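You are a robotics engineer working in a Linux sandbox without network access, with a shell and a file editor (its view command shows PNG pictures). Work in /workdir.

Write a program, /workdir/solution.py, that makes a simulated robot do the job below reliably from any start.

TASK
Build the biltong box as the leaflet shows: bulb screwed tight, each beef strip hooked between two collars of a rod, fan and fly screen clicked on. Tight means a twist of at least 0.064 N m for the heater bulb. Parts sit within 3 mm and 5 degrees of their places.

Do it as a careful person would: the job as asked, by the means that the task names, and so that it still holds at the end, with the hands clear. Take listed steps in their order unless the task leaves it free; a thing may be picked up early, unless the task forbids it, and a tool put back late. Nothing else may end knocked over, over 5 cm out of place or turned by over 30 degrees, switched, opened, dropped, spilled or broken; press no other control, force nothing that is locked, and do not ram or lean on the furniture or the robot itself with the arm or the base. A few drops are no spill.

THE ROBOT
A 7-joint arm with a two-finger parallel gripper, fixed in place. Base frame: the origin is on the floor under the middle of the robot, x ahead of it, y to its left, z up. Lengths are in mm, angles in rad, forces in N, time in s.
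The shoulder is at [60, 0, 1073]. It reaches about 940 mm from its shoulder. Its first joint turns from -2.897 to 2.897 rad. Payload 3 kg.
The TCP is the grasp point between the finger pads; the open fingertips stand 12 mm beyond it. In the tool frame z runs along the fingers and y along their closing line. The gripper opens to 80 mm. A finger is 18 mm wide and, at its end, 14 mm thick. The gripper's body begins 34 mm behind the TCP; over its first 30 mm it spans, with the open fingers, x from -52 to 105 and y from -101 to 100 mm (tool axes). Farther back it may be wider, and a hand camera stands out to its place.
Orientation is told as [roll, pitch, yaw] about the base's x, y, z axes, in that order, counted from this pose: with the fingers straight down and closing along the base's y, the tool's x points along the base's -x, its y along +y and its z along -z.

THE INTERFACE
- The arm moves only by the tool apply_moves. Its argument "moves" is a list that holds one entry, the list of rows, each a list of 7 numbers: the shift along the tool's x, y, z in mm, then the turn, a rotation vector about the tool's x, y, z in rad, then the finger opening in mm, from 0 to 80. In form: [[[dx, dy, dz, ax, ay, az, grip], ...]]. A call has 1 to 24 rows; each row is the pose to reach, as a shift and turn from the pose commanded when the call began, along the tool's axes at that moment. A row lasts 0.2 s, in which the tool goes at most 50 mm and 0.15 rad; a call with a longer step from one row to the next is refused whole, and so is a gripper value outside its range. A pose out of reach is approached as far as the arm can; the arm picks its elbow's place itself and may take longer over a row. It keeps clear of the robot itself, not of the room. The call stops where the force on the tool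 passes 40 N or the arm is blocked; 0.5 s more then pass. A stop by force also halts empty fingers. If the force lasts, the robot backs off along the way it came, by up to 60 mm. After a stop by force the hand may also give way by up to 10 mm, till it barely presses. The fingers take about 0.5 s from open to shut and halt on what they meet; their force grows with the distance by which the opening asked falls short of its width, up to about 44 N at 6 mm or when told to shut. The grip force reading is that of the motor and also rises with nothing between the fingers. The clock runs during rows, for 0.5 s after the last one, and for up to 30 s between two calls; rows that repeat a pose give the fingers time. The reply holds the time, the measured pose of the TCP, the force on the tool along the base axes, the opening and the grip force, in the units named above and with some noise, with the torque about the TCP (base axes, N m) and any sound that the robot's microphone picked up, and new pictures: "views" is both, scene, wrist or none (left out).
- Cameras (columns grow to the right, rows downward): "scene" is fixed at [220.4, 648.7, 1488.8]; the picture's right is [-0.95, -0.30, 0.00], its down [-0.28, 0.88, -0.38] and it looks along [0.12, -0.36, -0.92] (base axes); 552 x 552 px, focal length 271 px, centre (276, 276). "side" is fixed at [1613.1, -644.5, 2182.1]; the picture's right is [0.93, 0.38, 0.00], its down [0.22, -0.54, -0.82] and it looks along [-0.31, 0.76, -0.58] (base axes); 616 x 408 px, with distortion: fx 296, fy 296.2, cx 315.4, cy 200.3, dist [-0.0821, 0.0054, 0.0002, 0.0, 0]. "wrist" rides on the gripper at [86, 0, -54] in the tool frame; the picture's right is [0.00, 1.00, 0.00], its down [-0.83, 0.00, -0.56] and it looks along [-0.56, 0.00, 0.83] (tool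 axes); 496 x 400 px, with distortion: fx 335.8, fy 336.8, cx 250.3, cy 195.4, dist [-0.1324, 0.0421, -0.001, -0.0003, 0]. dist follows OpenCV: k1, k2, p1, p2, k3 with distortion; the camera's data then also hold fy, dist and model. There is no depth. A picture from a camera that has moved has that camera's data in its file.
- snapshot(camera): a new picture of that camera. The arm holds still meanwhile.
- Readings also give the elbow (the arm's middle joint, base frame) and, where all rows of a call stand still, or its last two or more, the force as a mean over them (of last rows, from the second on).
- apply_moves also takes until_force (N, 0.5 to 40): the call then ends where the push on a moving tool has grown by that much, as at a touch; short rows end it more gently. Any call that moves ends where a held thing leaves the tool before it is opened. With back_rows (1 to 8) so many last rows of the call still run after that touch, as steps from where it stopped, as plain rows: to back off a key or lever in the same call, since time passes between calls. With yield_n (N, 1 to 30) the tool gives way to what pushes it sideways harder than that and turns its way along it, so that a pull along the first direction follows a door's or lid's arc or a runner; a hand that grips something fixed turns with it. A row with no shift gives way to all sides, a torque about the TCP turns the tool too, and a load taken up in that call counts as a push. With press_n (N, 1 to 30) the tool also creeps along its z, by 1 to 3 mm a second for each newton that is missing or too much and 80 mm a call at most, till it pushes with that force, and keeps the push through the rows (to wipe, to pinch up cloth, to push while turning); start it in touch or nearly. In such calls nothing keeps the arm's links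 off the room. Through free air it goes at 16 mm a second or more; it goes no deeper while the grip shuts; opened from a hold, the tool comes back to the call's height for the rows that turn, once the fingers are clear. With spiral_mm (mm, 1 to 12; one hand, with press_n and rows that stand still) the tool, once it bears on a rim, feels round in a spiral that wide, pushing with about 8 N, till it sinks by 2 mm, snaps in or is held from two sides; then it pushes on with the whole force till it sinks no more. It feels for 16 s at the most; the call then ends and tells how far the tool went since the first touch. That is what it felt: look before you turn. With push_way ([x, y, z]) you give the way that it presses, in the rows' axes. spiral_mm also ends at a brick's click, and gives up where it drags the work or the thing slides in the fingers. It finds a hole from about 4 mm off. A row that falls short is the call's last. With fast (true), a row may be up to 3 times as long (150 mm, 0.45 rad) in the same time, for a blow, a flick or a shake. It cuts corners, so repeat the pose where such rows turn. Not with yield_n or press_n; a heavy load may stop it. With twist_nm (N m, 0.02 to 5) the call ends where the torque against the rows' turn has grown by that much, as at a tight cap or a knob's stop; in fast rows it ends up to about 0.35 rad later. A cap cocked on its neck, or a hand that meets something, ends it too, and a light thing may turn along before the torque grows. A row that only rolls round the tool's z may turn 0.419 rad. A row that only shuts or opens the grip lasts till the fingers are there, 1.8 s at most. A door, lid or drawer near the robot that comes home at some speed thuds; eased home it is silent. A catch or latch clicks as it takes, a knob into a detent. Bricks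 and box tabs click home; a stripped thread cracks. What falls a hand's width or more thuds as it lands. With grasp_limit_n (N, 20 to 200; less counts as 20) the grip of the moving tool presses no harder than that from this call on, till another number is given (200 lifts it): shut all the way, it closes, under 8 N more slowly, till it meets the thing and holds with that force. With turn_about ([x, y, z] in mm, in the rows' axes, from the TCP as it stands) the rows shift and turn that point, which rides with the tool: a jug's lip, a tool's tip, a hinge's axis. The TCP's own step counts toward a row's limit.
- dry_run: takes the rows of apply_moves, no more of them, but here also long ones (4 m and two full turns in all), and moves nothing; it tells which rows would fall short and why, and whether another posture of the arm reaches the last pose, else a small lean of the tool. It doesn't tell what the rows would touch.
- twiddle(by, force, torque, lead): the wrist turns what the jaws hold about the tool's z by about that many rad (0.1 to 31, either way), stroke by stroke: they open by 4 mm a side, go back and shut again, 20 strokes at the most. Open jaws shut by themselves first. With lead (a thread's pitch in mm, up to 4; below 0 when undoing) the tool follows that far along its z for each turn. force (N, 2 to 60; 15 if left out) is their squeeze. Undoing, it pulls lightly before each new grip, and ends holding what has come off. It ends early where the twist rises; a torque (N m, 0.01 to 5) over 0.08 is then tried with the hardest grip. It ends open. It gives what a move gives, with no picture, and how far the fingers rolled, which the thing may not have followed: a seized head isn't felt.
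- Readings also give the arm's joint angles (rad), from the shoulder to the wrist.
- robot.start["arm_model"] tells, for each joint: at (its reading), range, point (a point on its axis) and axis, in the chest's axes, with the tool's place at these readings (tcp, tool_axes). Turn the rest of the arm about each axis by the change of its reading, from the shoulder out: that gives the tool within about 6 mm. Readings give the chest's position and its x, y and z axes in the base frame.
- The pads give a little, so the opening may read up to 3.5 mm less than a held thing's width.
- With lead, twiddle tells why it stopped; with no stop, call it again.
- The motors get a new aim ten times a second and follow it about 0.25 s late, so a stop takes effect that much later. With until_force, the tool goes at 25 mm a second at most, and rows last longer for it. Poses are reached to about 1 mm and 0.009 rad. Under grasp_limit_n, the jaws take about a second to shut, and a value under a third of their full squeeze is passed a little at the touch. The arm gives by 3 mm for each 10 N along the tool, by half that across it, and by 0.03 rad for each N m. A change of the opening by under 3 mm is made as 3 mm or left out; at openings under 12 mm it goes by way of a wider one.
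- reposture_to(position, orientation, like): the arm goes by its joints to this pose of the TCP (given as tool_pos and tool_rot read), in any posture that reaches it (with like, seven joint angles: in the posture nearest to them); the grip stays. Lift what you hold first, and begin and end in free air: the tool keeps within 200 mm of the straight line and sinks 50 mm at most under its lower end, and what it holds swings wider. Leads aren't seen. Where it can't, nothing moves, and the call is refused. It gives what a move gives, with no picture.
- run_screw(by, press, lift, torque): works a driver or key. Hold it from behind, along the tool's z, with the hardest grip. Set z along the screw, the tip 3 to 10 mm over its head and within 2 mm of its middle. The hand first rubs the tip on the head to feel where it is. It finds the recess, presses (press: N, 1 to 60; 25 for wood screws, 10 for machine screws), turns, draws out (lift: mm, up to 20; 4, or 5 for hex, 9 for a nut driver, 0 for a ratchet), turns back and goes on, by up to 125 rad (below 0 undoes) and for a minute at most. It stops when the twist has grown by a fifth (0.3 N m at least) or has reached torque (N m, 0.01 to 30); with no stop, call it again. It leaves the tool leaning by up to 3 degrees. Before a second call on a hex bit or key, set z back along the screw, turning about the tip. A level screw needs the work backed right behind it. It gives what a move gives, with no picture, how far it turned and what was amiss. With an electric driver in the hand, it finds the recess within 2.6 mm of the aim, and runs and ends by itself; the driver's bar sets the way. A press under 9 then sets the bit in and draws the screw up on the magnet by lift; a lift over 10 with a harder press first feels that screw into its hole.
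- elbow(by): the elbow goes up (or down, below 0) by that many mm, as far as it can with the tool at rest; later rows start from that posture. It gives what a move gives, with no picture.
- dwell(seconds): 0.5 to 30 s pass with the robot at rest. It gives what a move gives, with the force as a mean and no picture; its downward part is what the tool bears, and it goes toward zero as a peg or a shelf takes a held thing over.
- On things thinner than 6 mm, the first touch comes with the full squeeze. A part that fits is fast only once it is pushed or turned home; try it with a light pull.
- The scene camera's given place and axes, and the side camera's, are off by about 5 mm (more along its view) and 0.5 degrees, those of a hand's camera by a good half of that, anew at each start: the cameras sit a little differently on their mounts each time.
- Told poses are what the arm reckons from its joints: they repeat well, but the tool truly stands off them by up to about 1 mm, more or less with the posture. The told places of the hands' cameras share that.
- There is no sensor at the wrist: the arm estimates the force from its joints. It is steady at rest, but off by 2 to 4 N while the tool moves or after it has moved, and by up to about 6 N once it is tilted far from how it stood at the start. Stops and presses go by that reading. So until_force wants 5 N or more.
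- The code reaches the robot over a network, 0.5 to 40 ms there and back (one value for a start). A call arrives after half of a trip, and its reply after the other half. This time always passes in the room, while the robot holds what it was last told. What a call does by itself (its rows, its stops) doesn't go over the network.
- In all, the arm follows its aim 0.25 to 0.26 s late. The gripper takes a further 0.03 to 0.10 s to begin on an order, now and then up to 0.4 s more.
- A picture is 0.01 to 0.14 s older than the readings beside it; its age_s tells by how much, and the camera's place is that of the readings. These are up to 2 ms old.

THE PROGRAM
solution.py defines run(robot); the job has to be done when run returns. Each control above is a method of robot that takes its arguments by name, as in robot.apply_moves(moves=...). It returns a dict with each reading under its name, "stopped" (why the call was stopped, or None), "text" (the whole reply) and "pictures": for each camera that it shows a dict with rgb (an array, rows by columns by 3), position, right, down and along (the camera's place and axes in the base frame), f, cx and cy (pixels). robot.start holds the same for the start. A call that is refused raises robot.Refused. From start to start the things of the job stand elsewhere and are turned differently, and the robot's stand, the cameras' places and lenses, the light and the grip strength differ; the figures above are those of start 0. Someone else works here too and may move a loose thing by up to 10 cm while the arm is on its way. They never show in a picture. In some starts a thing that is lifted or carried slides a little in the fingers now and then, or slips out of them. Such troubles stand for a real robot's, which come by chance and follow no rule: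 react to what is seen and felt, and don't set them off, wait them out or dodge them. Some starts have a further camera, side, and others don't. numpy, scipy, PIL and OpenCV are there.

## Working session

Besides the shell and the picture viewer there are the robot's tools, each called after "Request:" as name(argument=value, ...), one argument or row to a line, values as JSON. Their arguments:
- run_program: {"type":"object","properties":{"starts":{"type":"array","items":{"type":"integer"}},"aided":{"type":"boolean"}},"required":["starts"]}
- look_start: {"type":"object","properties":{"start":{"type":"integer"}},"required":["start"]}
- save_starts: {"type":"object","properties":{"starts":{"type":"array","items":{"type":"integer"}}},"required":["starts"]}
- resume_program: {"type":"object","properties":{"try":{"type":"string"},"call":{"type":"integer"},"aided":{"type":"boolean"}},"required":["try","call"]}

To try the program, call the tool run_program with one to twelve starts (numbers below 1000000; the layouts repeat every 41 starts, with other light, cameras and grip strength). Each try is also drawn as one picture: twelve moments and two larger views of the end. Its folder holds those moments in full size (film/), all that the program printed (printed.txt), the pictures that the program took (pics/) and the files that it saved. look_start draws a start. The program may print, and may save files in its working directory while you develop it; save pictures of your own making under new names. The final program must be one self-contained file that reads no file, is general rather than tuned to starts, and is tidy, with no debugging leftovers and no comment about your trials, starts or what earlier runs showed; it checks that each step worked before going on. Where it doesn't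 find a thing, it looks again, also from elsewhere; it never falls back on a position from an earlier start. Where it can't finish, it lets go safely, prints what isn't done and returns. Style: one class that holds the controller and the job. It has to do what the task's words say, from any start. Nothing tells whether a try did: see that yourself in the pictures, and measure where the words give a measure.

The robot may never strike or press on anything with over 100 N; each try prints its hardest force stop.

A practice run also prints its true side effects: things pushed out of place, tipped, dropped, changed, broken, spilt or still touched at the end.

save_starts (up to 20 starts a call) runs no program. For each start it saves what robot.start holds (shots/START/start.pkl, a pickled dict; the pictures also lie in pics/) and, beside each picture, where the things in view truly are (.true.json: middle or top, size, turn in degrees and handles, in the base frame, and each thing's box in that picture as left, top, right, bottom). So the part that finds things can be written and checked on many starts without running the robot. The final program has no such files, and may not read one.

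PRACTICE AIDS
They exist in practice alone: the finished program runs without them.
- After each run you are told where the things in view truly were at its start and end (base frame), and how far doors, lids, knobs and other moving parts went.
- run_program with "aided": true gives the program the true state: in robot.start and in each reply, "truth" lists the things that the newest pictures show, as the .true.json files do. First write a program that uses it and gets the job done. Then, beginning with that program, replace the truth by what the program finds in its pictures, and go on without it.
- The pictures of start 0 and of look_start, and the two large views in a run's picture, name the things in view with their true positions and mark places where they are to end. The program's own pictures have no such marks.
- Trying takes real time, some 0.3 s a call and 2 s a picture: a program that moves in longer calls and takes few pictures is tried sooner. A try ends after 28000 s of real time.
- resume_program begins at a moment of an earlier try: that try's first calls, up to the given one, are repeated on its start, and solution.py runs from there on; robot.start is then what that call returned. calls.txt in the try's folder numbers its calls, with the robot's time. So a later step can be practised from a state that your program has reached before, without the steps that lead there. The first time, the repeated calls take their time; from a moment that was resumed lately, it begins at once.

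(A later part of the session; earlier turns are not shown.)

```bash
cd /workdir; cat src/30_arm.py src/40_eye.py
```

```text
class BiltongBox:
    """The controller and the job."""

    def __init__(self, robot):
        self.robot = robot
        self.reply = robot.start
        self.grip = 80.0
        self.resync()
        arm, chest = robot.start["arm_model"], np.array(robot.start["chest position"])
        self.joint_zero, self.joint_range = np.array(arm["at"]), np.array(arm["range"])
        self.joint_points, self.joint_axes = arm["point"] + chest, unit(np.array(arm["axis"]))
        self.tool_zero = pose(arm["tcp"] + chest, np.transpose(arm["tool_axes"]))
        self.shoulder = self.joint_points[1]
        self.table = 740.0
        self.camera_fix = np.zeros(6)
        self.ceiling = 250.0
        self.place, self.shapes, self.bulk = {}, dict(SHAPES), dict(BULK)
        self.panels = list(PANELS)
        self.stock_rack(self.panels)
        self.load, self.held = None, np.eye(4)
        self.origin = self.goal = None
        self.spare_rods, self.home = [], {}
        self.snaps = 0

    # ------------------------------------------------------------------ the arm

    @property
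    def tool(self):
        turn = Rotation.from_euler("xyz", self.reply["tool_rot"]).as_matrix()
        return pose(self.reply["tool_pos"], turn @ FINGERS_DOWN)

    @property
    def force(self):
        return np.array(self.reply["contact_force"])

    def azimuth(self, point):
        return np.arctan2(*(point[:3] - self.shoulder)[1::-1])

    def stretch(self, tools):
        """How far the wrist is from the shoulder at these tool poses."""
        tools = np.asarray(tools)
        along = tools[..., :3, 2]
        wrist = tools[..., :3, 3] - WRIST_BACK * along - self.shoulder
        height = np.sum(wrist * along, axis=-1)
        return np.hypot(height, np.sqrt(np.sum(wrist ** 2, axis=-1) - height ** 2) - WRIST_ASIDE)

    def twist(self, tool):
        """The hand's turn from the arm's plane, and its lean as a rotation vector."""
        axis = np.cross(-Z, tool[:3, 2])
        lean = unit(axis) * np.arctan2(np.linalg.norm(axis), -tool[2, 2])
        upright = pose(turn=-lean) @ tool @ pose(turn=FINGERS_DOWN)
        return wrap(yaw_of(upright) - self.azimuth(tool[:3, 3]) - 45 * DEG) + 45 * DEG, lean

    def links(self, joints):
        """A point on each joint's axis, the axes and the tool's pose at these joint angles."""
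        chain, points, axes = np.eye(4), [], []
        for point, axis, angle in zip(self.joint_points, self.joint_axes, joints - self.joint_zero):
            points.append(carry(chain, point))
            axes.append(chain[:3, :3] @ axis)
            chain = chain @ spin(axis, angle, point)
        return np.array(points), np.array(axes), chain @ self.tool_zero

    def joints_for(self, tool, joints=None):
        """Joint angles that reach a pose, near the given ones or else with the elbow up; or None."""
        if joints is None:
            joints = [self.azimuth(tool[:3, 3]), 0.3, 0.0, 1.6, 0.0, 1.2, -self.twist(tool)[0]]
        low, high = self.joint_range[:, 0] + 0.12, self.joint_range[:, 1] - 0.12
        low[3] = 0.55
        for _ in range(60):
            points, axes, now = self.links(np.array(joints))
            miss = np.r_[tool[:3, 3] - now[:3, 3], 200 * rotvec(tool @ inverse(now))]
            if np.linalg.norm(miss) < 0.5:
                return np.array(joints)
            slope = np.c_[np.cross(axes, now[:3, 3] - points), 200 * axes].T
            change = slope.T @ np.linalg.solve(slope @ slope.T + 50 * np.eye(6), miss)
            joints = np.clip(joints + change * min(1.0, 0.3 / np.abs(change).max()), low, high)
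        return None

    def reaches(self, *tools):
        return all(self.stretch(t) <= STRETCH and abs(self.azimuth(t[:3, 3])) < 100 * DEG
                   and self.joints_for(t) is not None for t in tools)

    def line(self, start, end, step=45.0, turn=0.13):
        way = inverse(start) @ end
        count = int(max(np.linalg.norm(way[:3, 3]) / step, np.linalg.norm(rotvec(way)) / turn)) + 1
        return [between(start, end, (i + 1) / count) for i in range(count)]

    def resync(self):
        """Takes the measured pose for the commanded one."""
        self.aim, self.doubt = self.tool, 4 * SCATTER

    def track(self, aim):
        """Follows the commanded pose, which the arm does not tell, with a Kalman filter on the measured one."""
        lever = np.eye(6)
        lever[:3, 3:] = np.cross(np.eye(3), (aim - self.aim)[:3, 3]).T
        self.aim, self.doubt = aim, lever @ self.doubt @ lever.T + SCATTER * np.repeat([0.1, 0.005], 3)
        if np.linalg.norm(self.force) < 5 and not self.reply["stopped"]:
            gain = self.doubt @ np.linalg.inv(self.doubt + SCATTER)
            change = gain @ np.r_[(self.tool - aim)[:3, 3], rotvec(self.tool @ inverse(aim))]
            self.aim = pose(change[:3]) @ spin(change[3:], 1.0, aim[:3, 3]) @ aim
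            self.doubt = self.doubt - gain @ self.doubt

    def move(self, *tools, step=45.0, **options):
        """Goes in straight lines through these poses. False if the arm stopped before the last."""
        path = [self.aim]
        for tool in tools:
            path += self.line(path[-1], tool, step)
        for first in range(1, len(path), 21):
            batch = [self.aim] + self.line(self.aim, path[first], 49.0, 0.145) + path[first + 1:first + 21]
            steps = [inverse(self.aim) @ tool for tool in batch[1:]]
            rows = [[*map(float, np.r_[s[:3, 3], rotvec(s)]), float(self.grip)] for s in steps]
            self.reply = self.robot.apply_moves(moves=[rows], **options)
            self.note_reply()
            self.snaps += bool(re.search(r"heard:.*(snap|click)", self.reply["text"]))
            if self.load and ("left the tool" in (self.reply["stopped"] or "")
                              or self.reply["opening"] < JAWS[self.load][1] - 4):
                self.resync()
                raise Trouble(f"the {self.unload()} slipped out of the fingers")
            touch = re.search(r"row (\d+): the force on the tool changed", self.reply["stopped"] or "")
            if touch:
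                start, end = batch[int(touch[1]) - 1:int(touch[1]) + 1]
                way = (end - start)[:3, 3]
                self.track(between(start, end, np.clip((self.tool - start)[:3, 3] @ way / (way @ way + 1e-6), -1, 2)))
                return False
            miss = inverse(self.tool) @ batch[-1]
            give = 6 + 0.4 * np.linalg.norm(self.force)
            if self.reply["stopped"] or np.linalg.norm(miss[:3, 3]) > give or np.linalg.norm(rotvec(miss)) > 0.1:
                self.resync()
                return False
            self.track(batch[-1])
        return True

    def go(self, *tools, **options):
        if not self.move(*tools, **options):
            raise Trouble(f"the arm was held up: {self.reply['stopped'] or 'it fell short'}")

    def feel(self, tool, force=10.0, step=10.0):
        """Goes slowly to a pose. False if it touched something on the way."""
        return self.move(tool, step=step, until_force=force)

    def jaws(self, opening, **options):
        """Opens or shuts the fingers and tells the opening reached."""
        self.grip = opening
        self.move(self.aim, self.aim, **options)
        return self.reply["opening"]

    def arc(self, start, end):
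        """Poses from one to the other round the robot's stand, the hand turning as its joint allows."""
        ends = []
        for tool in (start, end):
            twist, lean = self.twist(tool)
            ends.append(np.r_[np.linalg.norm(tool[:2, 3] - self.shoulder[:2]), self.azimuth(tool[:3, 3]),
                              tool[2, 3], twist, lean])
        way = ends[1] - ends[0]
        length = np.linalg.norm([way[0], way[1] * max(ends[0][0], ends[1][0]), way[2]])
        count = int(max(length / 45, (abs(way[1] + way[3]) + np.linalg.norm(way[4:])) / 0.13)) + 1
        path = []
        for share in (np.arange(count) + 1) / count:
            radius, azimuth, height, twist, *lean = ends[0] + way * share
            at = [*(self.shoulder[:2] + radius * np.array([np.cos(azimuth), np.sin(azimuth)])), height]
            path.append(pose(at, lean) @ hand(0 * Z, azimuth + twist))
        return path

    def within_reach(self, tool):
        """The pose, drawn toward the robot as far as the arm needs."""
        inward = unit((self.shoulder - tool[:3, 3]) * [1, 1, 0])
        for _ in range(200):
            if self.stretch(tool) <= STRETCH:
                break
            tool = pose(2 * inward) @ tool
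        return tool

    def raised(self, tool):
        """The pose, lifted till the hand and its load are above everything on the table."""
        points = [HAND[::5], [(0, -54, 12), (0, 54, 12)]]
        points += [carry(self.held, skin(*box, 500)) for box in self.bulk.get(self.load, [])]
        lowest = carry(tool, np.vstack(points))[:, 2].min()
        return self.within_reach(shift(z=max(0.0, self.table + self.ceiling - lowest)) @ tool)

    def right_elbow(self):
        """Brings the elbow back over the line from shoulder to wrist if it has swung aside."""
        wrist = self.links(np.array(self.reply["joint angles"]))[0][5]
        if abs((self.reply["elbow"] - self.shoulder) @ unit(np.cross(Z, wrist - self.shoulder))) > 25:
            azimuth = self.azimuth(wrist)
            self.travel(hand(self.polar(azimuth, 600, 400), azimuth))
            self.trace("ELBOW", self.reply["joint angles"])
            with contextlib.suppress(self.robot.Refused):
                self.reply = self.robot.reposture_to(position=self.reply["tool_pos"], orientation=self.reply["tool_rot"],
                                                     like=self.joints_for(self.aim).tolist())
            self.resync()

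    def travel(self, tool):
        """Rises till it is clear of everything, crosses over and comes down."""
        up, over = self.raised(self.aim), self.raised(tool)
        path = self.line(self.aim, up) + [self.raised(p) for p in self.arc(up, over)] + self.line(over, tool)
        self.go(*map(self.within_reach, path[:-1]), tool)
    # ------------------------------------------------------------------ the camera

    def picture(self):
        """Takes a picture with the hand camera; the fingers and what they hold are masked out."""
        self.move(self.aim, self.aim)
        view = self.view_of(self.robot.snapshot(camera="wrist")["pictures"]["wrist"], self.reply["opening"])
        if self.load in WATCHED:
            self.measure_load(view)
        for low, high in self.bulk.get(self.load, []):
            self.blind(view, carry(view["tool"] @ self.held, skin(np.subtract(low, 1.5), np.add(high, 1.5), 25)))
        return view

    def measure_load(self, view):
        """Notes how far the held thing has slid down in the fingers."""
        shape = dict(self.shapes[self.load], edges=self.shapes[self.load]["edges"] * (np.arange(12) != 10))
        drops = np.arange(-4.0, 8.1, 1.0)
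        shares = np.array([self.fit(shape, view["tool"] @ shift(z=drop) @ self.held, [view], (0.3, 0.5, 0.3, 0, 0.006, 0),
                                    3, pivot=inverse(self.held))[1] for drop in drops])
        best = int(np.argmax(shares))
        self.trace("held", self.load, shares[3:6].max(), shares[best], drops[best], 0.0)
        if abs(drops[best]) > 2.5 and shares[best] > max(0.4, shares[np.abs(drops) < 1.5].max() + 0.1):
            self.held = shift(z=drops[shares > shares[best] - 0.03].mean()) @ self.held

    def view_of(self, shot, opening):
        left, _, right = np.linalg.svd(np.array([shot["right"], shot["down"], shot["along"]]).T)
        view = dict(rgb=shot["rgb"].astype(np.float32), told=pose(shot["position"], left @ right),
                    focal=np.array([shot["f"], shot.get("fy", shot["f"])]),
                    centre=np.array([shot["cx"], shot["cy"]]), dist=np.array(shot.get("dist", np.zeros(5))))
        view["tool"] = view["told"] @ inverse(pose(CAMERA_AT, CAMERA_AXES.T))
        view["free"] = np.ones(view["rgb"].shape[:2], np.uint8)
        for side in (1, -1):
            corners = [(x, side * (opening / 2 + y), z) for x in (-13, 13)
                       for y, z in ((-3, 15), (17, 15), (-3, -16), (34, -16))]
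            self.blind(view, carry(view["tool"], corners))
        return view

    def blind(self, view, corners):
        """Marks what a convex body with these corners hides in a picture."""
        pixels = self.project(view, corners, np.zeros(6), everywhere=True)
        cv2.fillConvexPoly(view["free"], cv2.convexHull(np.clip(pixels, -3000, 3000).astype(np.int32)), 0)

    def eye(self, view, fix=None):
        fix = self.camera_fix if fix is None else fix
        return view["told"] @ pose(fix[:3], fix[3:] / 300)

    def project(self, view, points, fix=None, everywhere=False):
        """The pixels of these points; those far outside the picture come out as NaN."""
        local = carry(inverse(self.eye(view, fix)), points)
        flat = local[..., :2] / np.maximum(local[..., 2:], 1.0)
        square = np.sum(flat ** 2, axis=-1, keepdims=True)
        if not everywhere:
            flat = np.where(square < 1.4, flat, np.nan)
        k1, k2, p1, p2 = view["dist"][:4]
        square = np.minimum(square, 1.4)
        x, y = flat[..., :1], flat[..., 1:]
        skew = np.concatenate([2 * p1 * x * y + p2 * (square + 2 * x * x),
                               2 * p2 * x * y + p1 * (square + 2 * y * y)], axis=-1)
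        return (flat * (1 + k1 * square + k2 * square ** 2) + skew) * view["focal"] + view["centre"]

    def sample(self, image, pixels, mode=cv2.INTER_LINEAR):
        grid = np.nan_to_num(pixels, nan=-9.0).astype(np.float32)
        flat = grid if grid.ndim == 3 else grid.reshape(1, -1, 2)
        values = cv2.remap(image, flat, None, mode, borderMode=cv2.BORDER_CONSTANT, borderValue=0)
        return values.reshape(grid.shape[:-1] + image.shape[2:])

    def viewpoint(self, target, distance, heading, slope):
        """A reachable tool pose from which the camera looks at a point, down by about that slope."""
        level = np.array([np.cos(heading), np.sin(heading), 0.0])
        at = target - distance * (np.cos(slope) * level - np.sin(slope) * Z)
        radial = unit((target - self.shoulder) * [1, 1, 0])
        sense = -1.0 if np.linalg.norm(target[:2] - self.shoulder[:2]) > 480 else 1.0
        past = spin(X, -20 * DEG * (self.load == "plate"))
        for _ in range(40):
            along = unit(target - at)
            down = unit(np.cross(along, np.cross(Z, level)))
            tool = pose(at, np.c_[np.cross(down, along), down, along]) @ past @ inverse(pose(CAMERA_AT, CAMERA_AXES.T))
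            if self.raised(tool)[2, 3] > tool[2, 3]:
                at = at + 10 * Z
            elif self.reaches(tool):
                return tool
            else:
                at = at + 12 * sense * radial
        return None

    def look(self, target, distance, heading, slope=60 * DEG):
        """A list with one picture of a point, or an empty one if no such view can be reached."""
        tool = self.viewpoint(np.array(target, float), distance, heading, slope)
        if tool is None:
            return []
        self.travel(tool)
        return [self.picture()]

    # ------------------------------------------------------------------ matching models to pictures

    def visible_edges(self, shape, where, view):
        """The model's samples that a picture shows: places and outward steps in its frame, and signs."""
        edges = shape["edges"]
        eye = carry(inverse(where), self.eye(view)[:3, 3])
        points, out, faces, radius, signs = edges[:, :3], edges[:, 3:6], edges[:, 6:9], edges[:, 9:10], edges[:, 10]
        sight = unit(eye - points)
        aside = unit(np.cross(out, sight))
        along = np.where(radius != 0, out, np.cross(faces, out))
        out = np.where(radius != 0, aside * np.sign(radius), out)
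        points = points + aside * radius
        seen = (radius[:, 0] != 0) | (np.sum(faces * sight, axis=1) > 0.08)
        seen &= (edges[:, 11] == 0) | (np.sum(out * sight, axis=1) < 0.02)
        seen &= np.abs(np.sum(along * sight, axis=1)) < 0.97
        with np.errstate(divide="ignore", invalid="ignore"):
            for low, high in shape["solids"]:
                near, far = (low + 0.3 - points) / sight, (high - 0.3 - points) / sight
                enter, leave = np.minimum(near, far).max(axis=1), np.maximum(near, far).min(axis=1)
                seen &= ~((enter < leave) & (leave > 0))
        pixels = self.project(view, carry(where, points))
        size = np.array(view["free"].shape[::-1])
        seen &= np.all((pixels > 4) & (pixels < size - 5), axis=1)
        seen &= self.sample(view["free"], pixels, cv2.INTER_NEAREST) > 0
        return points[seen], out[seen], along[seen], signs[seen]

    def match_edges(self, shape, where, view, reach):
        """For each visible sample the nearest clear edge in the picture, within reach pixels."""
        points, out, along, signs = self.visible_edges(shape, where, view)
        if len(points) == 0:
            return None
        pixels, ahead, beyond = (self.project(view, carry(where, points + d)) for d in (0, 0.1 * along, 0.1 * out))
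        tangent = unit(ahead - pixels)
        normal = tangent[:, ::-1] * [1, -1]
        normal *= np.sign(np.sum(normal * (beyond - pixels), axis=1, keepdims=True))
        offsets = np.arange(-np.ceil(reach) - 1.5, np.ceil(reach) + 1.6, 0.5)
        line = pixels[:, None] + offsets[:, None] * normal[:, None]
        profile = sum(self.sample(view["rgb"], line + s * tangent[:, None], cv2.INTER_CUBIC) for s in (-1, 0, 1)) / 3
        level = (profile[:, :-3] + profile[:, 3:]).mean(axis=2) / 2
        drop = (profile[:, :-3] + profile[:, 1:-2] - profile[:, 2:-1] - profile[:, 3:]) / 2
        offsets = offsets[:-3] + 0.75
        strength = np.where(signs[:, None] == 0, np.sqrt(np.mean(drop ** 2, axis=2)),
                            signs[:, None] * (drop @ shape["colour"]))
        before, peak, after = strength[:, :-2], strength[:, 1:-1], strength[:, 2:]
        contrast = peak / (level[:, 1:-1] + 40)
        worth = np.where((peak >= before) & (peak > after) & (contrast > 0.045), np.sqrt(np.abs(contrast)), 0)
        worth = worth * np.exp(-0.5 * (offsets[1:-1] / reach) ** 2)
        rows, best = np.arange(len(points)), worth.argmax(axis=1)
        before, peak, after = before[rows, best], peak[rows, best], after[rows, best]
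        offset = offsets[1:-1][best] + 0.25 * (before - after) / np.minimum(before - 2 * peak + after, -1e-6)
        weight = np.where(worth[rows, best] > 0, np.minimum(contrast[rows, best] / 0.2, 1.0), 0.0)
        offset = np.where(weight > 0, offset, 0.0)
        scale = view["focal"][0] / np.linalg.norm(carry(where, points) - view["told"][:3, 3], axis=1)
        return dict(view=view, points=points, normal=normal, weight=weight, slack=np.maximum(0.9, 0.7 * scale),
                    goal=np.sum(pixels * normal, axis=1) + offset)

    def fit(self, shape, where, views, free=(30, 30, 0.5, 0, 0, 0.5), reach=6.0, calibrate=False, pivot=np.eye(4)):
        """Moves a model onto its edges in the pictures.

        free tells how far it may be expected to shift along and turn about the axes of the pivot,
        a frame of its own.
        Returns its pose and the share of its visible edges that were found.
        """
        spread = np.r_[free, np.array([2.0, 2.0, 3.0, 2.0, 2.0, 2.0]) * calibrate]
        active = np.flatnonzero(spread)
        state = np.zeros(12)

        def posed(s):
            return where @ pivot @ pose(s[:3], s[3:6]) @ inverse(pivot)

        def misses(s, matches):
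            p, fix = posed(s), self.camera_fix + s[6:]
            return np.nan_to_num(np.concatenate([
                np.sum(self.project(m["view"], carry(p, m["points"]), fix) * m["normal"], axis=1) - m["goal"]
                for m in matches]), nan=99.0)

        for width in np.r_[np.geomspace(reach, 1.5, 5), 1.5]:
            matches = [m for m in (self.match_edges(shape, posed(state), view, width) for view in views) if m]
            if not matches:
                return where, 0.0
            trust = np.concatenate([m["weight"] for m in matches])
            for _ in range(2):
                miss = misses(state, matches)
                slope = np.array([(misses(state + 1e-3 * spread * np.eye(12)[i], matches) - miss) / 1e-3
                                  for i in active]).T
                weight = trust / (1 + (miss / (0.35 * width)) ** 2) ** 2
                prior = np.r_[state[:6], self.camera_fix][active] / spread[active]
                state[active] -= spread[active] * np.linalg.solve(
                    slope.T * weight @ slope + np.eye(len(active)), slope.T @ (weight * miss) + prior)
                self.camera_fix = self.camera_fix + state[6:]
                state[6:] = 0
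        found = (np.abs(misses(state, matches)) < np.concatenate([m["slack"] for m in matches])) & (trust > 0)
        return posed(state), found.sum() / max(len(found), min(120, 0.2 * len(shape["edges"])))

    def candidates(self, shape, views, centre, radius, cell):
        """The poses round a point, and at its height, at which the model's key edges match best."""
        edges = shape["key"]
        border = int(np.abs(np.hypot(edges[:, 0], edges[:, 1])).max() / cell) + 2
        size = 2 * int(radius / cell) + 1
        axis = (np.arange(size + 2 * border) - size // 2 - border) * cell
        floor = np.stack(np.meshgrid(axis + centre[0], axis + centre[1], [centre[2]]), axis=-1)[:, :, 0]
        layers = []
        for height in np.unique(edges[:, 2]):
            field, cover = np.zeros(floor.shape[:2] + (2,), np.float32), np.zeros(floor.shape[:2], np.float32)
            for view in views:
                pixels = self.project(view, floor + height * Z)
                seen = cv2.erode(self.sample(view["free"], pixels, cv2.INTER_NEAREST), np.ones((5, 5), np.uint8))
                flat = cv2.GaussianBlur(self.sample(view["rgb"] @ shape["colour"], pixels), (0, 0), 0.6)
                rise = np.dstack([cv2.Sobel(flat, cv2.CV_32F, 1, 0), cv2.Sobel(flat, cv2.CV_32F, 0, 1)])
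                field += rise * (seen / (np.linalg.norm(rise, axis=2) + 60))[..., None]
                cover += seen
            field = cv2.GaussianBlur(field / (cover + 0.3)[..., None], (0, 0), 0.7)
            layer = edges[edges[:, 2] == height]
            layers.append((field[..., 0].copy(), field[..., 1].copy(), layer[::len(edges) // 150 + 1]))
        best, best_yaw = np.full((size, size), -np.inf, np.float32), np.zeros((size, size))
        for angle in np.arange(0, shape["period"] + 1e-6, 1.5 / border):
            turn, score = pose(turn=Z * angle), np.zeros((size, size), np.float32)
            for rise_x, rise_y, layer in layers:
                cells = np.round(carry(turn, layer[:, :3])[:, :2] / cell).astype(int) + border
                for (i, j), (u, v, _) in zip(cells, -layer[:, 10:11] * carry(turn, layer[:, 3:6])):
                    score = cv2.scaleAdd(rise_x[j:j + size, i:i + size], u, score)
                    score = cv2.scaleAdd(rise_y[j:j + size, i:i + size], v, score)
            best_yaw[score > best] = angle
            best = np.maximum(best, score)
        found = []
        for _ in range(8):
            j, i = np.unravel_index(best.argmax(), best.shape)
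            found.append(pose(floor[j + border, i + border], Z * best_yaw[j, i]))
            cv2.circle(best, (int(i), int(j)), 5, -1e9, -1)
        return found
```

```bash
cd /workdir; cat src/45_room.py src/50_find.py
```

```text
    # ------------------------------------------------------------------ keeping clear

    def gap(self, points, without=()):
        """How near these points come to the things on the table, up to 30 mm."""
        least, points = 30.0, points[points[:, 2] < self.table + self.ceiling + 10]
        for name in self.place.keys() - set(without):
            boxes, local = np.array(self.bulk[name]), (points - self.place[name][:3, 3]) @ self.place[name][:3, :3]
            for axis in range(3):
                low, high = boxes[:, 0, axis].min() - 30, boxes[:, 1, axis].max() + 30
                local = local[(local[:, axis] > low) & (local[:, axis] < high)]
            if len(local):
                beyond = np.maximum(boxes[:, :1] - local, local - boxes[:, 1:])
                gaps = np.linalg.norm(np.maximum(beyond, 0), axis=2) + np.minimum(beyond.max(axis=2), 0)
                least = min(least, gaps.min())
        return least

    def clearance(self, tool, opening, without=()):
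        """How far the hand and the wrist stay from other things at a pose."""
        fingers = [(x, side * (opening / 2 + y), z) for x in (-9.5, 9.5) for side in (1, -1)
                   for y, z in ((0, 12), (14, 12), (15, 0), (16, -10), (20, -17), (24, -24), (28, -30))]
        body = carry(tool, HAND)
        room = min(self.gap(body), body[:, 2].min() - self.table, self.gap(carry(tool, fingers), without))
        if room < 0 or carry(tool, -WRIST_BACK * Z)[2] - 160 * np.hypot(*tool[:2, 2]) > self.table + 310:
            return room
        joints = self.joints_for(tool)
        if joints is None:
            return -np.inf
        points, axes, _ = self.links(joints)
        housing = carry(pose(points[5], np.c_[axes[4], np.cross(axes[5], axes[4]), axes[5]]), HOUSING)
        outer = housing[::3][(housing[::3] - points[5]) @ axes[5] > 40]
        return min(room, self.gap(np.vstack([housing, outer - 40 * axes[4], outer - 80 * axes[4]])) - 5)

    def strain(self, tool, opening, without=(), rise=0.0):
        """How cramped and twisted the arm is at a pose; inf where it won't do or can't rise from there."""
        if self.stretch([tool, shift(z=rise) @ tool]).max() > STRETCH:
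            return np.inf
        twist = self.twist(tool)[0]
        room = self.clearance(tool, opening, without) if -2.25 < twist < 3.82 else 0.0
        if room <= 1:
            return np.inf
        return max(0.0, 20 - room) ** 2 / 12 + 1.5 * abs(twist) + 12 * (not -1.9 < twist < 3.4)

    def cheapest(self, options, strain):
        """Of the (cost, pose) options the one with the least sum of cost and strain, and that sum."""
        least, best = np.inf, None
        for cost, option in sorted(options, key=lambda pair: pair[0]):
            if cost < least and cost + (extra := strain(option)) < least:
                least, best = cost + extra, option
        return least, best

    def best_grasp(self, name, where, grasps, opening):
        return self.cheapest(grasps, lambda g: self.strain(where @ g, opening, (name, HOLDERS.get(name)), 33))

    def best_seat(self, name, seats, grasp, opening):
        frame = self.place["frame"]
        return self.cheapest([(0.0, seat) for seat in seats],
                             lambda seat: self.strain(frame @ seat @ grasp, opening, (), ENTRIES.get(name, 0)))

    def seated(self, name, seats, opening):
        """A thing's grasps, with the strain at its seat added to their costs."""
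        return [(cost + self.best_seat(name, seats, grasp, opening)[0], grasp) for cost, grasp in GRASPS[name]]

    def choose(self, name, where, grasps, opening):
        cost, grasp = self.best_grasp(name, where, grasps, opening)
        if grasp is None:
            raise Trouble(f"there is no room to take hold of the {name}")
        self.trace("chose", name, cost, grasp)
        return grasp

    def footprint(self, name, *poses):
        """Points on the foot of a thing at these poses."""
        foot = np.vstack([skin(low, np.minimum(high, [np.inf, np.inf, 30])) for low, high in self.bulk[name]])
        return np.vstack([carry(where, foot) for where in poses])

    def plan_shove(self, name, trouble, through=()):
        """The least trouble that a thing gives near its first place, and its pose for that; None if it may stay."""
        start, foot, without = self.place[name], self.footprint(name, np.eye(4)), (name, "rod", *through)
        if name not in self.home or apart(self.home[name], start) > 55:
            self.home[name] = start
        margin = min(4.0, self.gap(carry(start, foot), without)) - 0.1

        def farthest(where):
            return np.linalg.norm(carry(where, foot)[:, :2] - self.shoulder[:2], axis=1).max()

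        def cost(goal):
            self.place[name] = goal
            way = (carry(between(start, goal, share), foot) for share in (1.0, 0.6, 0.3))
            if goal is not start and (farthest(goal) > farthest(self.home[name]) + 15
                                      or any(self.gap(points, without) < margin for points in way)):
                return np.inf
            return trouble(goal)

        options, steps = [(0.0, start)], np.linspace(-42, 42, 9 if name in ("frame", "rack") else 5)
        for x, y, turn in itertools.product(steps, steps, range(-24, 25, 4)):
            goal = self.home[name] @ pose((x, y, 0), Z * turn * DEG)
            if np.hypot(x, y) <= 42:
                options.append((12 + 0.3 * apart(goal, start) + 0.4 * abs(yaw_of(inverse(start) @ goal)) / DEG, goal))
        least, best = self.cheapest(options, cost)
        self.place[name] = start
        self.trace("shove", name, least, None if best is None else inverse(start) @ best)
        return least, None if best is start else best

    def drag(self, name, goal):
        """Slides a holder to a pose by the part of it that is in the fingers."""
        handle = inverse(self.place[name]) @ self.aim
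        try:
            self.move(*(where @ handle for where in self.line(self.place[name], goal, 4.0, 0.02)), until_force=25)
        finally:
            self.st("shoved")
            self.place[name] = self.aim @ inverse(handle)

    def shove(self, name, goal, part, where):
        """Slides a thing over the table to a pose, by a part that is where."""
        start, opening = self.place[name], JAWS[part][0]
        self.place[name] = goal
        grasps = [(cost + self.strain(goal @ inverse(start) @ where @ grasp, opening, (name,)), grasp)
                  for cost, grasp in GRASPS[part]]
        self.place[name] = start
        handle = where @ self.choose(part, where, grasps, opening)
        self.grip = opening
        self.travel(shift(z=33) @ handle)
        if self.feel(handle):
            self.jaws(0, grasp_limit_n=200)
            self.drag(name, goal)
            self.jaws(opening)
        self.go(self.within_reach(self.aim @ shift(z=-45)), step=15)

    # ------------------------------------------------------------------ finding things

    def polar(self, azimuth, radius, height=0.0):
        return np.r_[self.shoulder[:2] + radius * np.array([np.cos(azimuth), np.sin(azimuth)]), self.table + height]

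    def distance(self, where):
        return np.linalg.norm(where[:2, 3] - self.shoulder[:2])

    def refit(self, name, where, views, free=None, reach=8.0):
        """A thing's pose near where it was thought to be, and the share of its edges that were seen."""
        shape = self.shapes[name]
        found, share = self.fit(shape, where, views, free or (30, 30, 0, 0, 0, 0.5 * (shape["period"] > 0)), reach)
        if reach > 4 or share > ENOUGH[name] - 0.2: self.trace(name, share, found)
        return found, share

    def spot(self, name, views, centre, radius):
        """All poses round a point at which the pictures show a thing of this kind, the best first."""
        guesses = self.candidates(self.shapes[name], views, centre, radius, 5 if name == "frame" else 2.5)
        found = []
        for where, share in sorted((self.refit(name, g, views, reach=4) for g in guesses), key=lambda pair: -pair[1]):
            if share >= ENOUGH[name] and all(apart(where, other) > 20 for other in found):
                found.append(where)
        return found

    def find_frame(self):
        """Sweeps the table for the frame and calibrates the camera on it. Gives the far and the close pictures."""
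        first, views = self.azimuth(self.tool[:3, 3]), []
        for turn, radius in ((0, 600), (30, 600), (-30, 600), (60, 600), (-60, 600), (0, 760), (0, 430), (-95, 600)):
            azimuth = np.clip(first + turn * DEG, -85 * DEG, 85 * DEG)
            views += self.look(self.polar(azimuth, radius), 660, azimuth, 68 * DEG)
            found = self.spot("frame", views[-2:], self.polar(azimuth, radius), 480)
            if found:
                break
        else:
            raise Trouble("the frame was not found")
        where, close = found[0], []
        middle = carry(where, 112 * Z)
        for heading, distance, slope in ((0, 400, 50), (0, 360, 80), (85, 360, 72), (170, 380, 75), (-80, 360, 72),
                                         (-40, 380, 55)):
            close += self.look(middle, distance, self.azimuth(middle) + heading * DEG, slope * DEG)
        where = self.refit("frame", where, close)[0]
        for _ in range(2):
            where, share = self.fit(self.shapes["frame"], where, close, (30, 30, 0.3, 0, 0, 0.5), 5, calibrate=True)
        self.trace("calibrated", share, self.camera_fix, where)
        if share < 0.75:
            self.camera_fix = np.zeros(6)
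            raise Trouble("the camera could not be calibrated on the frame")
        self.place["frame"] = where
        return views, close

    def redness(self, where, views):
        """How clearly the pictures show the red switch where a frame with this pose would have it."""
        patch = carry(where, [(x, -83, z) for x in (64, 67, 70, 73, 76) for z in (9, 12, 15)])
        best = 0.0
        for view in views:
            if carry(inverse(where), view["told"][:3, 3])[1] < -100:
                red, green, _ = np.median(self.sample(view["rgb"], self.project(view, patch)), axis=0)
                best = max(best, (red - green) / (red + green + 30))
        return best

    def face_front(self, views):
        """Turns the frame's pose so that its -y side is the one with the switch."""
        both = either_way(self.place["frame"])
        for side in sorted(both, key=lambda p: self.redness(p, views)):
            reds = [self.redness(p, views) for p in both]
            if max(reds) > 0.55 and 0.1 < min(reds) < max(reds) - 0.2:
                break
            views = views + self.look(carry(side, (70, -83, 10)), 330, yaw_of(side) + 90 * DEG, 60 * DEG)
        reds = [self.redness(p, views) for p in both]
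        self.trace("red", np.array(reds))
        if max(reds) < max(0.4, min(reds) + 0.1):
            raise Trouble("the front of the frame was not found")
        self.place["frame"] = both[int(np.argmax(reds))]

    def overview(self, shift_by=0.0):
        """Pictures of the table round the frame."""
        frame, views = self.place["frame"], []
        for turn, farther in ((-32, -20), (-18, -110), (0, -130), (30, -40), (20, 120)):
            azimuth = min(self.azimuth(frame[:3, 3]) + (turn + shift_by) * DEG, 88 * DEG)
            views += self.look(self.polar(azimuth, self.distance(frame) + farther, 40), 470, azimuth, 66 * DEG)
        return views

    def note(self, name, found):
        """Keeps the place of a thing, and that of its holder."""
        where = found[0]
        if name in self.place and self.shapes[name]["period"] == np.pi:
            where = max(either_way(where), key=lambda p: p[:3, 0] @ self.place[name][:3, 0])
        elif name == "stand":
            where = max(either_way(where), key=lambda p: self.distance(p @ shift(x=1)))
        if name == "bulb":
            self.place["holder"] = where
        if name == "rod" and (len(found) > len(self.spare_rods) or "cradle" not in self.place):
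            cradle = self.place["cradle"] = pose(np.mean(found, axis=0)[:3, 3], where[:3, :3])
            where, *others = sorted(found, key=lambda rod: -apart(rod, self.place["frame"]))
            self.spare_rods = [inverse(cradle) @ rod for rod in others]
        self.place[name] = where

    def survey(self):
        """Finds the frame and all the parts."""
        far, close = self.find_frame()
        self.face_front(far + close)
        views = far + self.overview()
        names = ("bulb", "plate", "rack", "rod", "stand", "lid", "fan", "screen")
        for name in names:
            found = self.spot(name, views, self.place["frame"][:3, 3], 480)
            if found:
                self.note(name, found)
        for name in names:
            if name not in self.place:
                self.search(name)

    def search(self, name):
        """Looks for a thing round its last place, then all over the table."""
        last = self.place.get(name)
        heights = [self.table] + [self.table + 6.7 - ROD_HEIGHT] * (name == "rod")
        for nearby, turn in [(True, 0), (True, 50)] * (last is not None) + [(False, 0), (False, 14), (False, -14)]:
            centre = (last if nearby else self.place["frame"])[:3, 3]
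            if nearby:
                middle = centre + self.bulk[name][-1][1][2] / 2 * Z
                views = self.look(middle, 420, self.azimuth(centre) + turn * DEG, 72 * DEG)
            else:
                views = self.overview(turn)
            for height in [centre[2]] * bool(centre[2] > self.table + 5) + heights:
                found = self.spot(name, views, np.r_[centre[:2], height], 170 if nearby else 520)
                if found:
                    return self.note(name, found)
        raise Trouble(f"the {name} was not found")

    def confirm(self, name):
        """Takes a picture to check a thing's place. False if it had to be corrected by much."""
        where = self.place[name]
        seen, share = self.refit(name, where, [self.picture()])
        if share < ENOUGH[name]:
            self.search(name)
            return False
        self.place[name] = seen
        return apart(seen, where) < 6

    def locate(self, name, heading, back=60.0, height=330.0):
        """Looks down on a thing with the hand upright, and gives its pose."""
        for attempt in range(4):
            self.travel(self.raised(hand(carry(self.place[name], (height + 25 * attempt) * Z), heading) @ shift(x=back)))
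            if self.confirm(name):
                return self.place[name]
        raise Trouble(f"the {name} could not be located")
```

```bash
cd /workdir; cat src/60_hand.py src/90_tmp.py
```

```text
    # ------------------------------------------------------------------ taking and letting go

    def hover(self, tool, height):
        return self.within_reach(shift(z=height) @ tool)

    def heading(self, tool):
        return self.azimuth(tool[:3, 3]) + self.twist(tool)[0]

    def holding_at(self, where):
        """The tool pose that puts the load at a pose."""
        return where @ inverse(self.held)

    def height_over(self, where):
        return (inverse(where) @ self.tool @ self.held)[2, 3]

    def grasp(self, name, where, grasp):
        """Comes down on a thing and shuts the fingers. False, with the fingers open, if they missed it."""
        opening, least, most = JAWS[name]
        target = where @ grasp
        self.jaws(opening)
        if not self.feel(shift(z=max(0.0, self.table + 13.5 - target[2, 3])) @ target):
            self.trace("missed", name, self.reply["stopped"])
            return False
        if not least - 4 < self.jaws(0, grasp_limit_n=20 if name == "bulb" else 200) < most + 1.5:
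            self.trace("missed", name, self.reply["opening"])
            self.jaws(opening)
            return False
        miss = inverse(target) @ self.tool
        self.load, self.held = name, inverse(grasp @ pose(miss[:3, 3] * [1, 0, 1], rotvec(miss) * Y))
        if self.shapes[name]["period"] == 0:
            self.held = self.held @ spin(Z, yaw_of(inverse(self.held) @ pose(turn=FINGERS_DOWN)))
        self.origin = self.aim @ self.held
        self.place.pop(name, None)
        self.st("took", name)
        return True

    def take(self, name, grasps):
        """Takes hold of a thing on the table."""
        for attempt in range(6):
            if name not in self.place:
                self.search(name)
            grasp = self.choose(name, self.place[name], grasps, JAWS[name][0])
            self.grip = 80.0
            self.travel(self.hover(self.place[name] @ grasp, 130 + 10 * attempt))
            if self.confirm(name):
                if self.grasp(name, self.place[name], grasp):
                    return
                grasps = [(cost + 6 * (other is grasp), other) for cost, other in grasps]
                self.go(self.hover(self.aim, 130), step=25)
        raise Trouble(f"the {name} could not be picked up")

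    def lift(self):
        self.go(self.hover(self.aim, 40), step=12)

    def bring(self, seats, opening, **view):
        """Carries the load over the frame, looks at both, and gives the seat that suits."""
        grasp = inverse(self.held)
        seat = self.best_seat(self.load, seats, grasp, opening)[1]
        if seat is None:
            raise Trouble(f"there is no room to put the {self.load} in")
        self.goal = self.locate("frame", self.heading(self.place["frame"] @ seat @ grasp), **view) @ seat
        return self.goal

    def come_over(self, where):
        """Carries the load to a pose from above, the last of the way by feel."""
        tool = self.holding_at(where)
        self.travel(self.hover(tool, np.clip(self.raised(tool)[2, 3] - tool[2, 3], 0, 25)))
        if self.load in WATCHED:
            self.picture()
        self.feel(self.holding_at(where))

    def stir(self, where, half, sway, along):
        """Stirs the load, which meets a rim at this pose and is twice half long, so that it drops in."""
        path = []
        for k in range(41):
            one, other, lengthwise = sway * np.sin(2 * np.pi * k / np.array([8.0, 5.7, 13.3]))
            path.append(where @ pose((along * lengthwise, (one + other) / 2, 2 - 3.5 * k / 40), Z * (one - other) / half / 2))
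        self.move(*map(self.holding_at, path + [where @ shift(z=-1.5)]))

    def lower_into(self, seat, slack, half):
        """Lowers the load till it rests within slack of its seat, stirring it in where it meets a rim."""
        for attempt in range(5):
            if self.feel(self.holding_at(seat @ shift(z=-8)), 7, 3):
                break
            height = self.height_over(seat)
            self.st("seat", attempt, height)
            if height < slack:
                return
            self.stir(seat @ shift(z=height), half, 2.0 + attempt, 0.8)
        raise Trouble(f"the {self.load} did not go into its seat")

    def slide_down(self, seat, depth):
        """Feeds the held panel into grooves of this depth and lets it down to their bottom."""
        mouth = seat @ shift(z=depth)
        self.come_over(mouth @ shift(z=6))
        for attempt in range(8):
            if self.feel(self.holding_at(mouth @ shift(z=-14)), 6, 2):
                break
            height = self.height_over(mouth)
            self.st("mouth", attempt, height)
            self.stir(mouth @ shift(z=height), self.bulk[self.load][0][1][0], 2.2 + 0.3 * attempt, 0.7 + 0.2 * attempt)
        else:
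            raise Trouble(f"the {self.load} panel did not enter its grooves")
        for _ in range(3):
            if self.feel(self.holding_at(seat @ shift(z=12)), 12):
                break
            self.st("down", self.height_over(seat))
        touched = not self.feel(self.holding_at(seat @ shift(z=-8)), 8, 2)
        self.st("bottom", self.height_over(seat))
        if not touched or self.height_over(seat) > 10:
            raise Trouble(f"the {self.load} panel did not come to the bottom of its grooves")

    def hook_on(self, seat):
        """Hangs the held strip over a rod or the stand's bar."""
        for way in UNHOOK[::-1]:
            if not self.feel(self.holding_at(seat @ way), 7, 10 if way is UNHOOK[-1] else 4):
                self.st("hook on", way)
        touched = not self.feel(self.holding_at(seat @ shift(z=-7)), 6, 2)
        self.st("hung", self.height_over(seat))
        if not touched or self.height_over(seat) > 3.5:
            self.unhook(seat)
            raise Trouble("the hook did not catch")

    def unhook(self, where):
        for way in UNHOOK:
            if not self.feel(self.holding_at(where @ way), 8, 4):
                self.st("unhook", way)

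    def unload(self):
        """Notes that the load has left the fingers, and where it is likely to lie. Gives its name."""
        name, last, self.load = self.load, self.tool @ self.held, None
        near = [p for p in (self.origin, self.goal) if p is not None and apart(p, last) < 30]
        self.place[name] = near[-1] if near else pose([*last[:2, 3], self.table], Z * yaw_of(last))
        return name

    def release(self, opening):
        """Lets go and draws the fingers out."""
        self.unload()
        self.jaws(opening)
        self.go(self.within_reach(self.aim @ shift(z=-45)), step=15)

    def put_back(self):
        """Returns the load to where it was taken from."""
        name, self.goal = self.load, None
        self.feel(self.raised(self.aim), 20)
        if name == "hook":
            self.come_over(self.origin @ UNHOOK[-1])
            self.hook_on(self.origin)
        elif HOLDERS.get(name) == "rack":
            self.slide_down(self.origin, 30)
        else:
            self.come_over(self.origin @ shift(z=30))
            self.feel(self.holding_at(self.origin @ shift(z=-8)), 7, 3)
        self.release(JAWS[name][0])

    def clear_hand(self):
        """Puts down what the hand holds, at worst on whatever is below it, and rises."""
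        if self.load:
            with contextlib.suppress(Trouble):
                self.put_back()
        if self.load:
            with contextlib.suppress(Trouble):
                self.feel(shift(z=self.table - self.aim[2, 3]) @ self.aim, 7)
                self.release(JAWS[self.load][0])
        self.feel(self.raised(self.aim), 20)

    def sits(self, name):
        """Whether the thing that has just left the hand is seen at its goal."""
        if self.goal is None or self.place.get(name) is not self.goal:
            return False
        self.grip = 80.0
        self.go(self.hover(self.aim, 60))
        views, middle = [self.picture()], carry(self.goal, np.mean(self.bulk[name][0], axis=0))
        for turn in (None, 0.0, 1.0):
            if turn is not None:
                views = self.look(middle, 300, self.azimuth(middle) + turn, 72 * DEG)
            found, share = self.fit(self.shapes[name], self.goal, views, (2, 2, 2, 0.02, 0.02, 0.03), 6)
            self.trace("sits", name, share, inverse(self.goal) @ found)
            if share > SEATED[name] and np.linalg.norm(carry(found @ inverse(self.goal), middle) - middle) < 4.5:
                del self.place[name]
                return True
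        return False

    def built_in(self, name, low, high):
        """Notes that a box in or on a thing is now filled."""
        self.shapes[name] = dict(self.shapes[name], solids=np.vstack([self.shapes[name]["solids"], [(low, high)]]))
        self.bulk[name] = self.bulk[name] + [(low, high)]

    def note_reply(self): pass
    def trace(self,*a): pass
    def st(self,*a): pass
```

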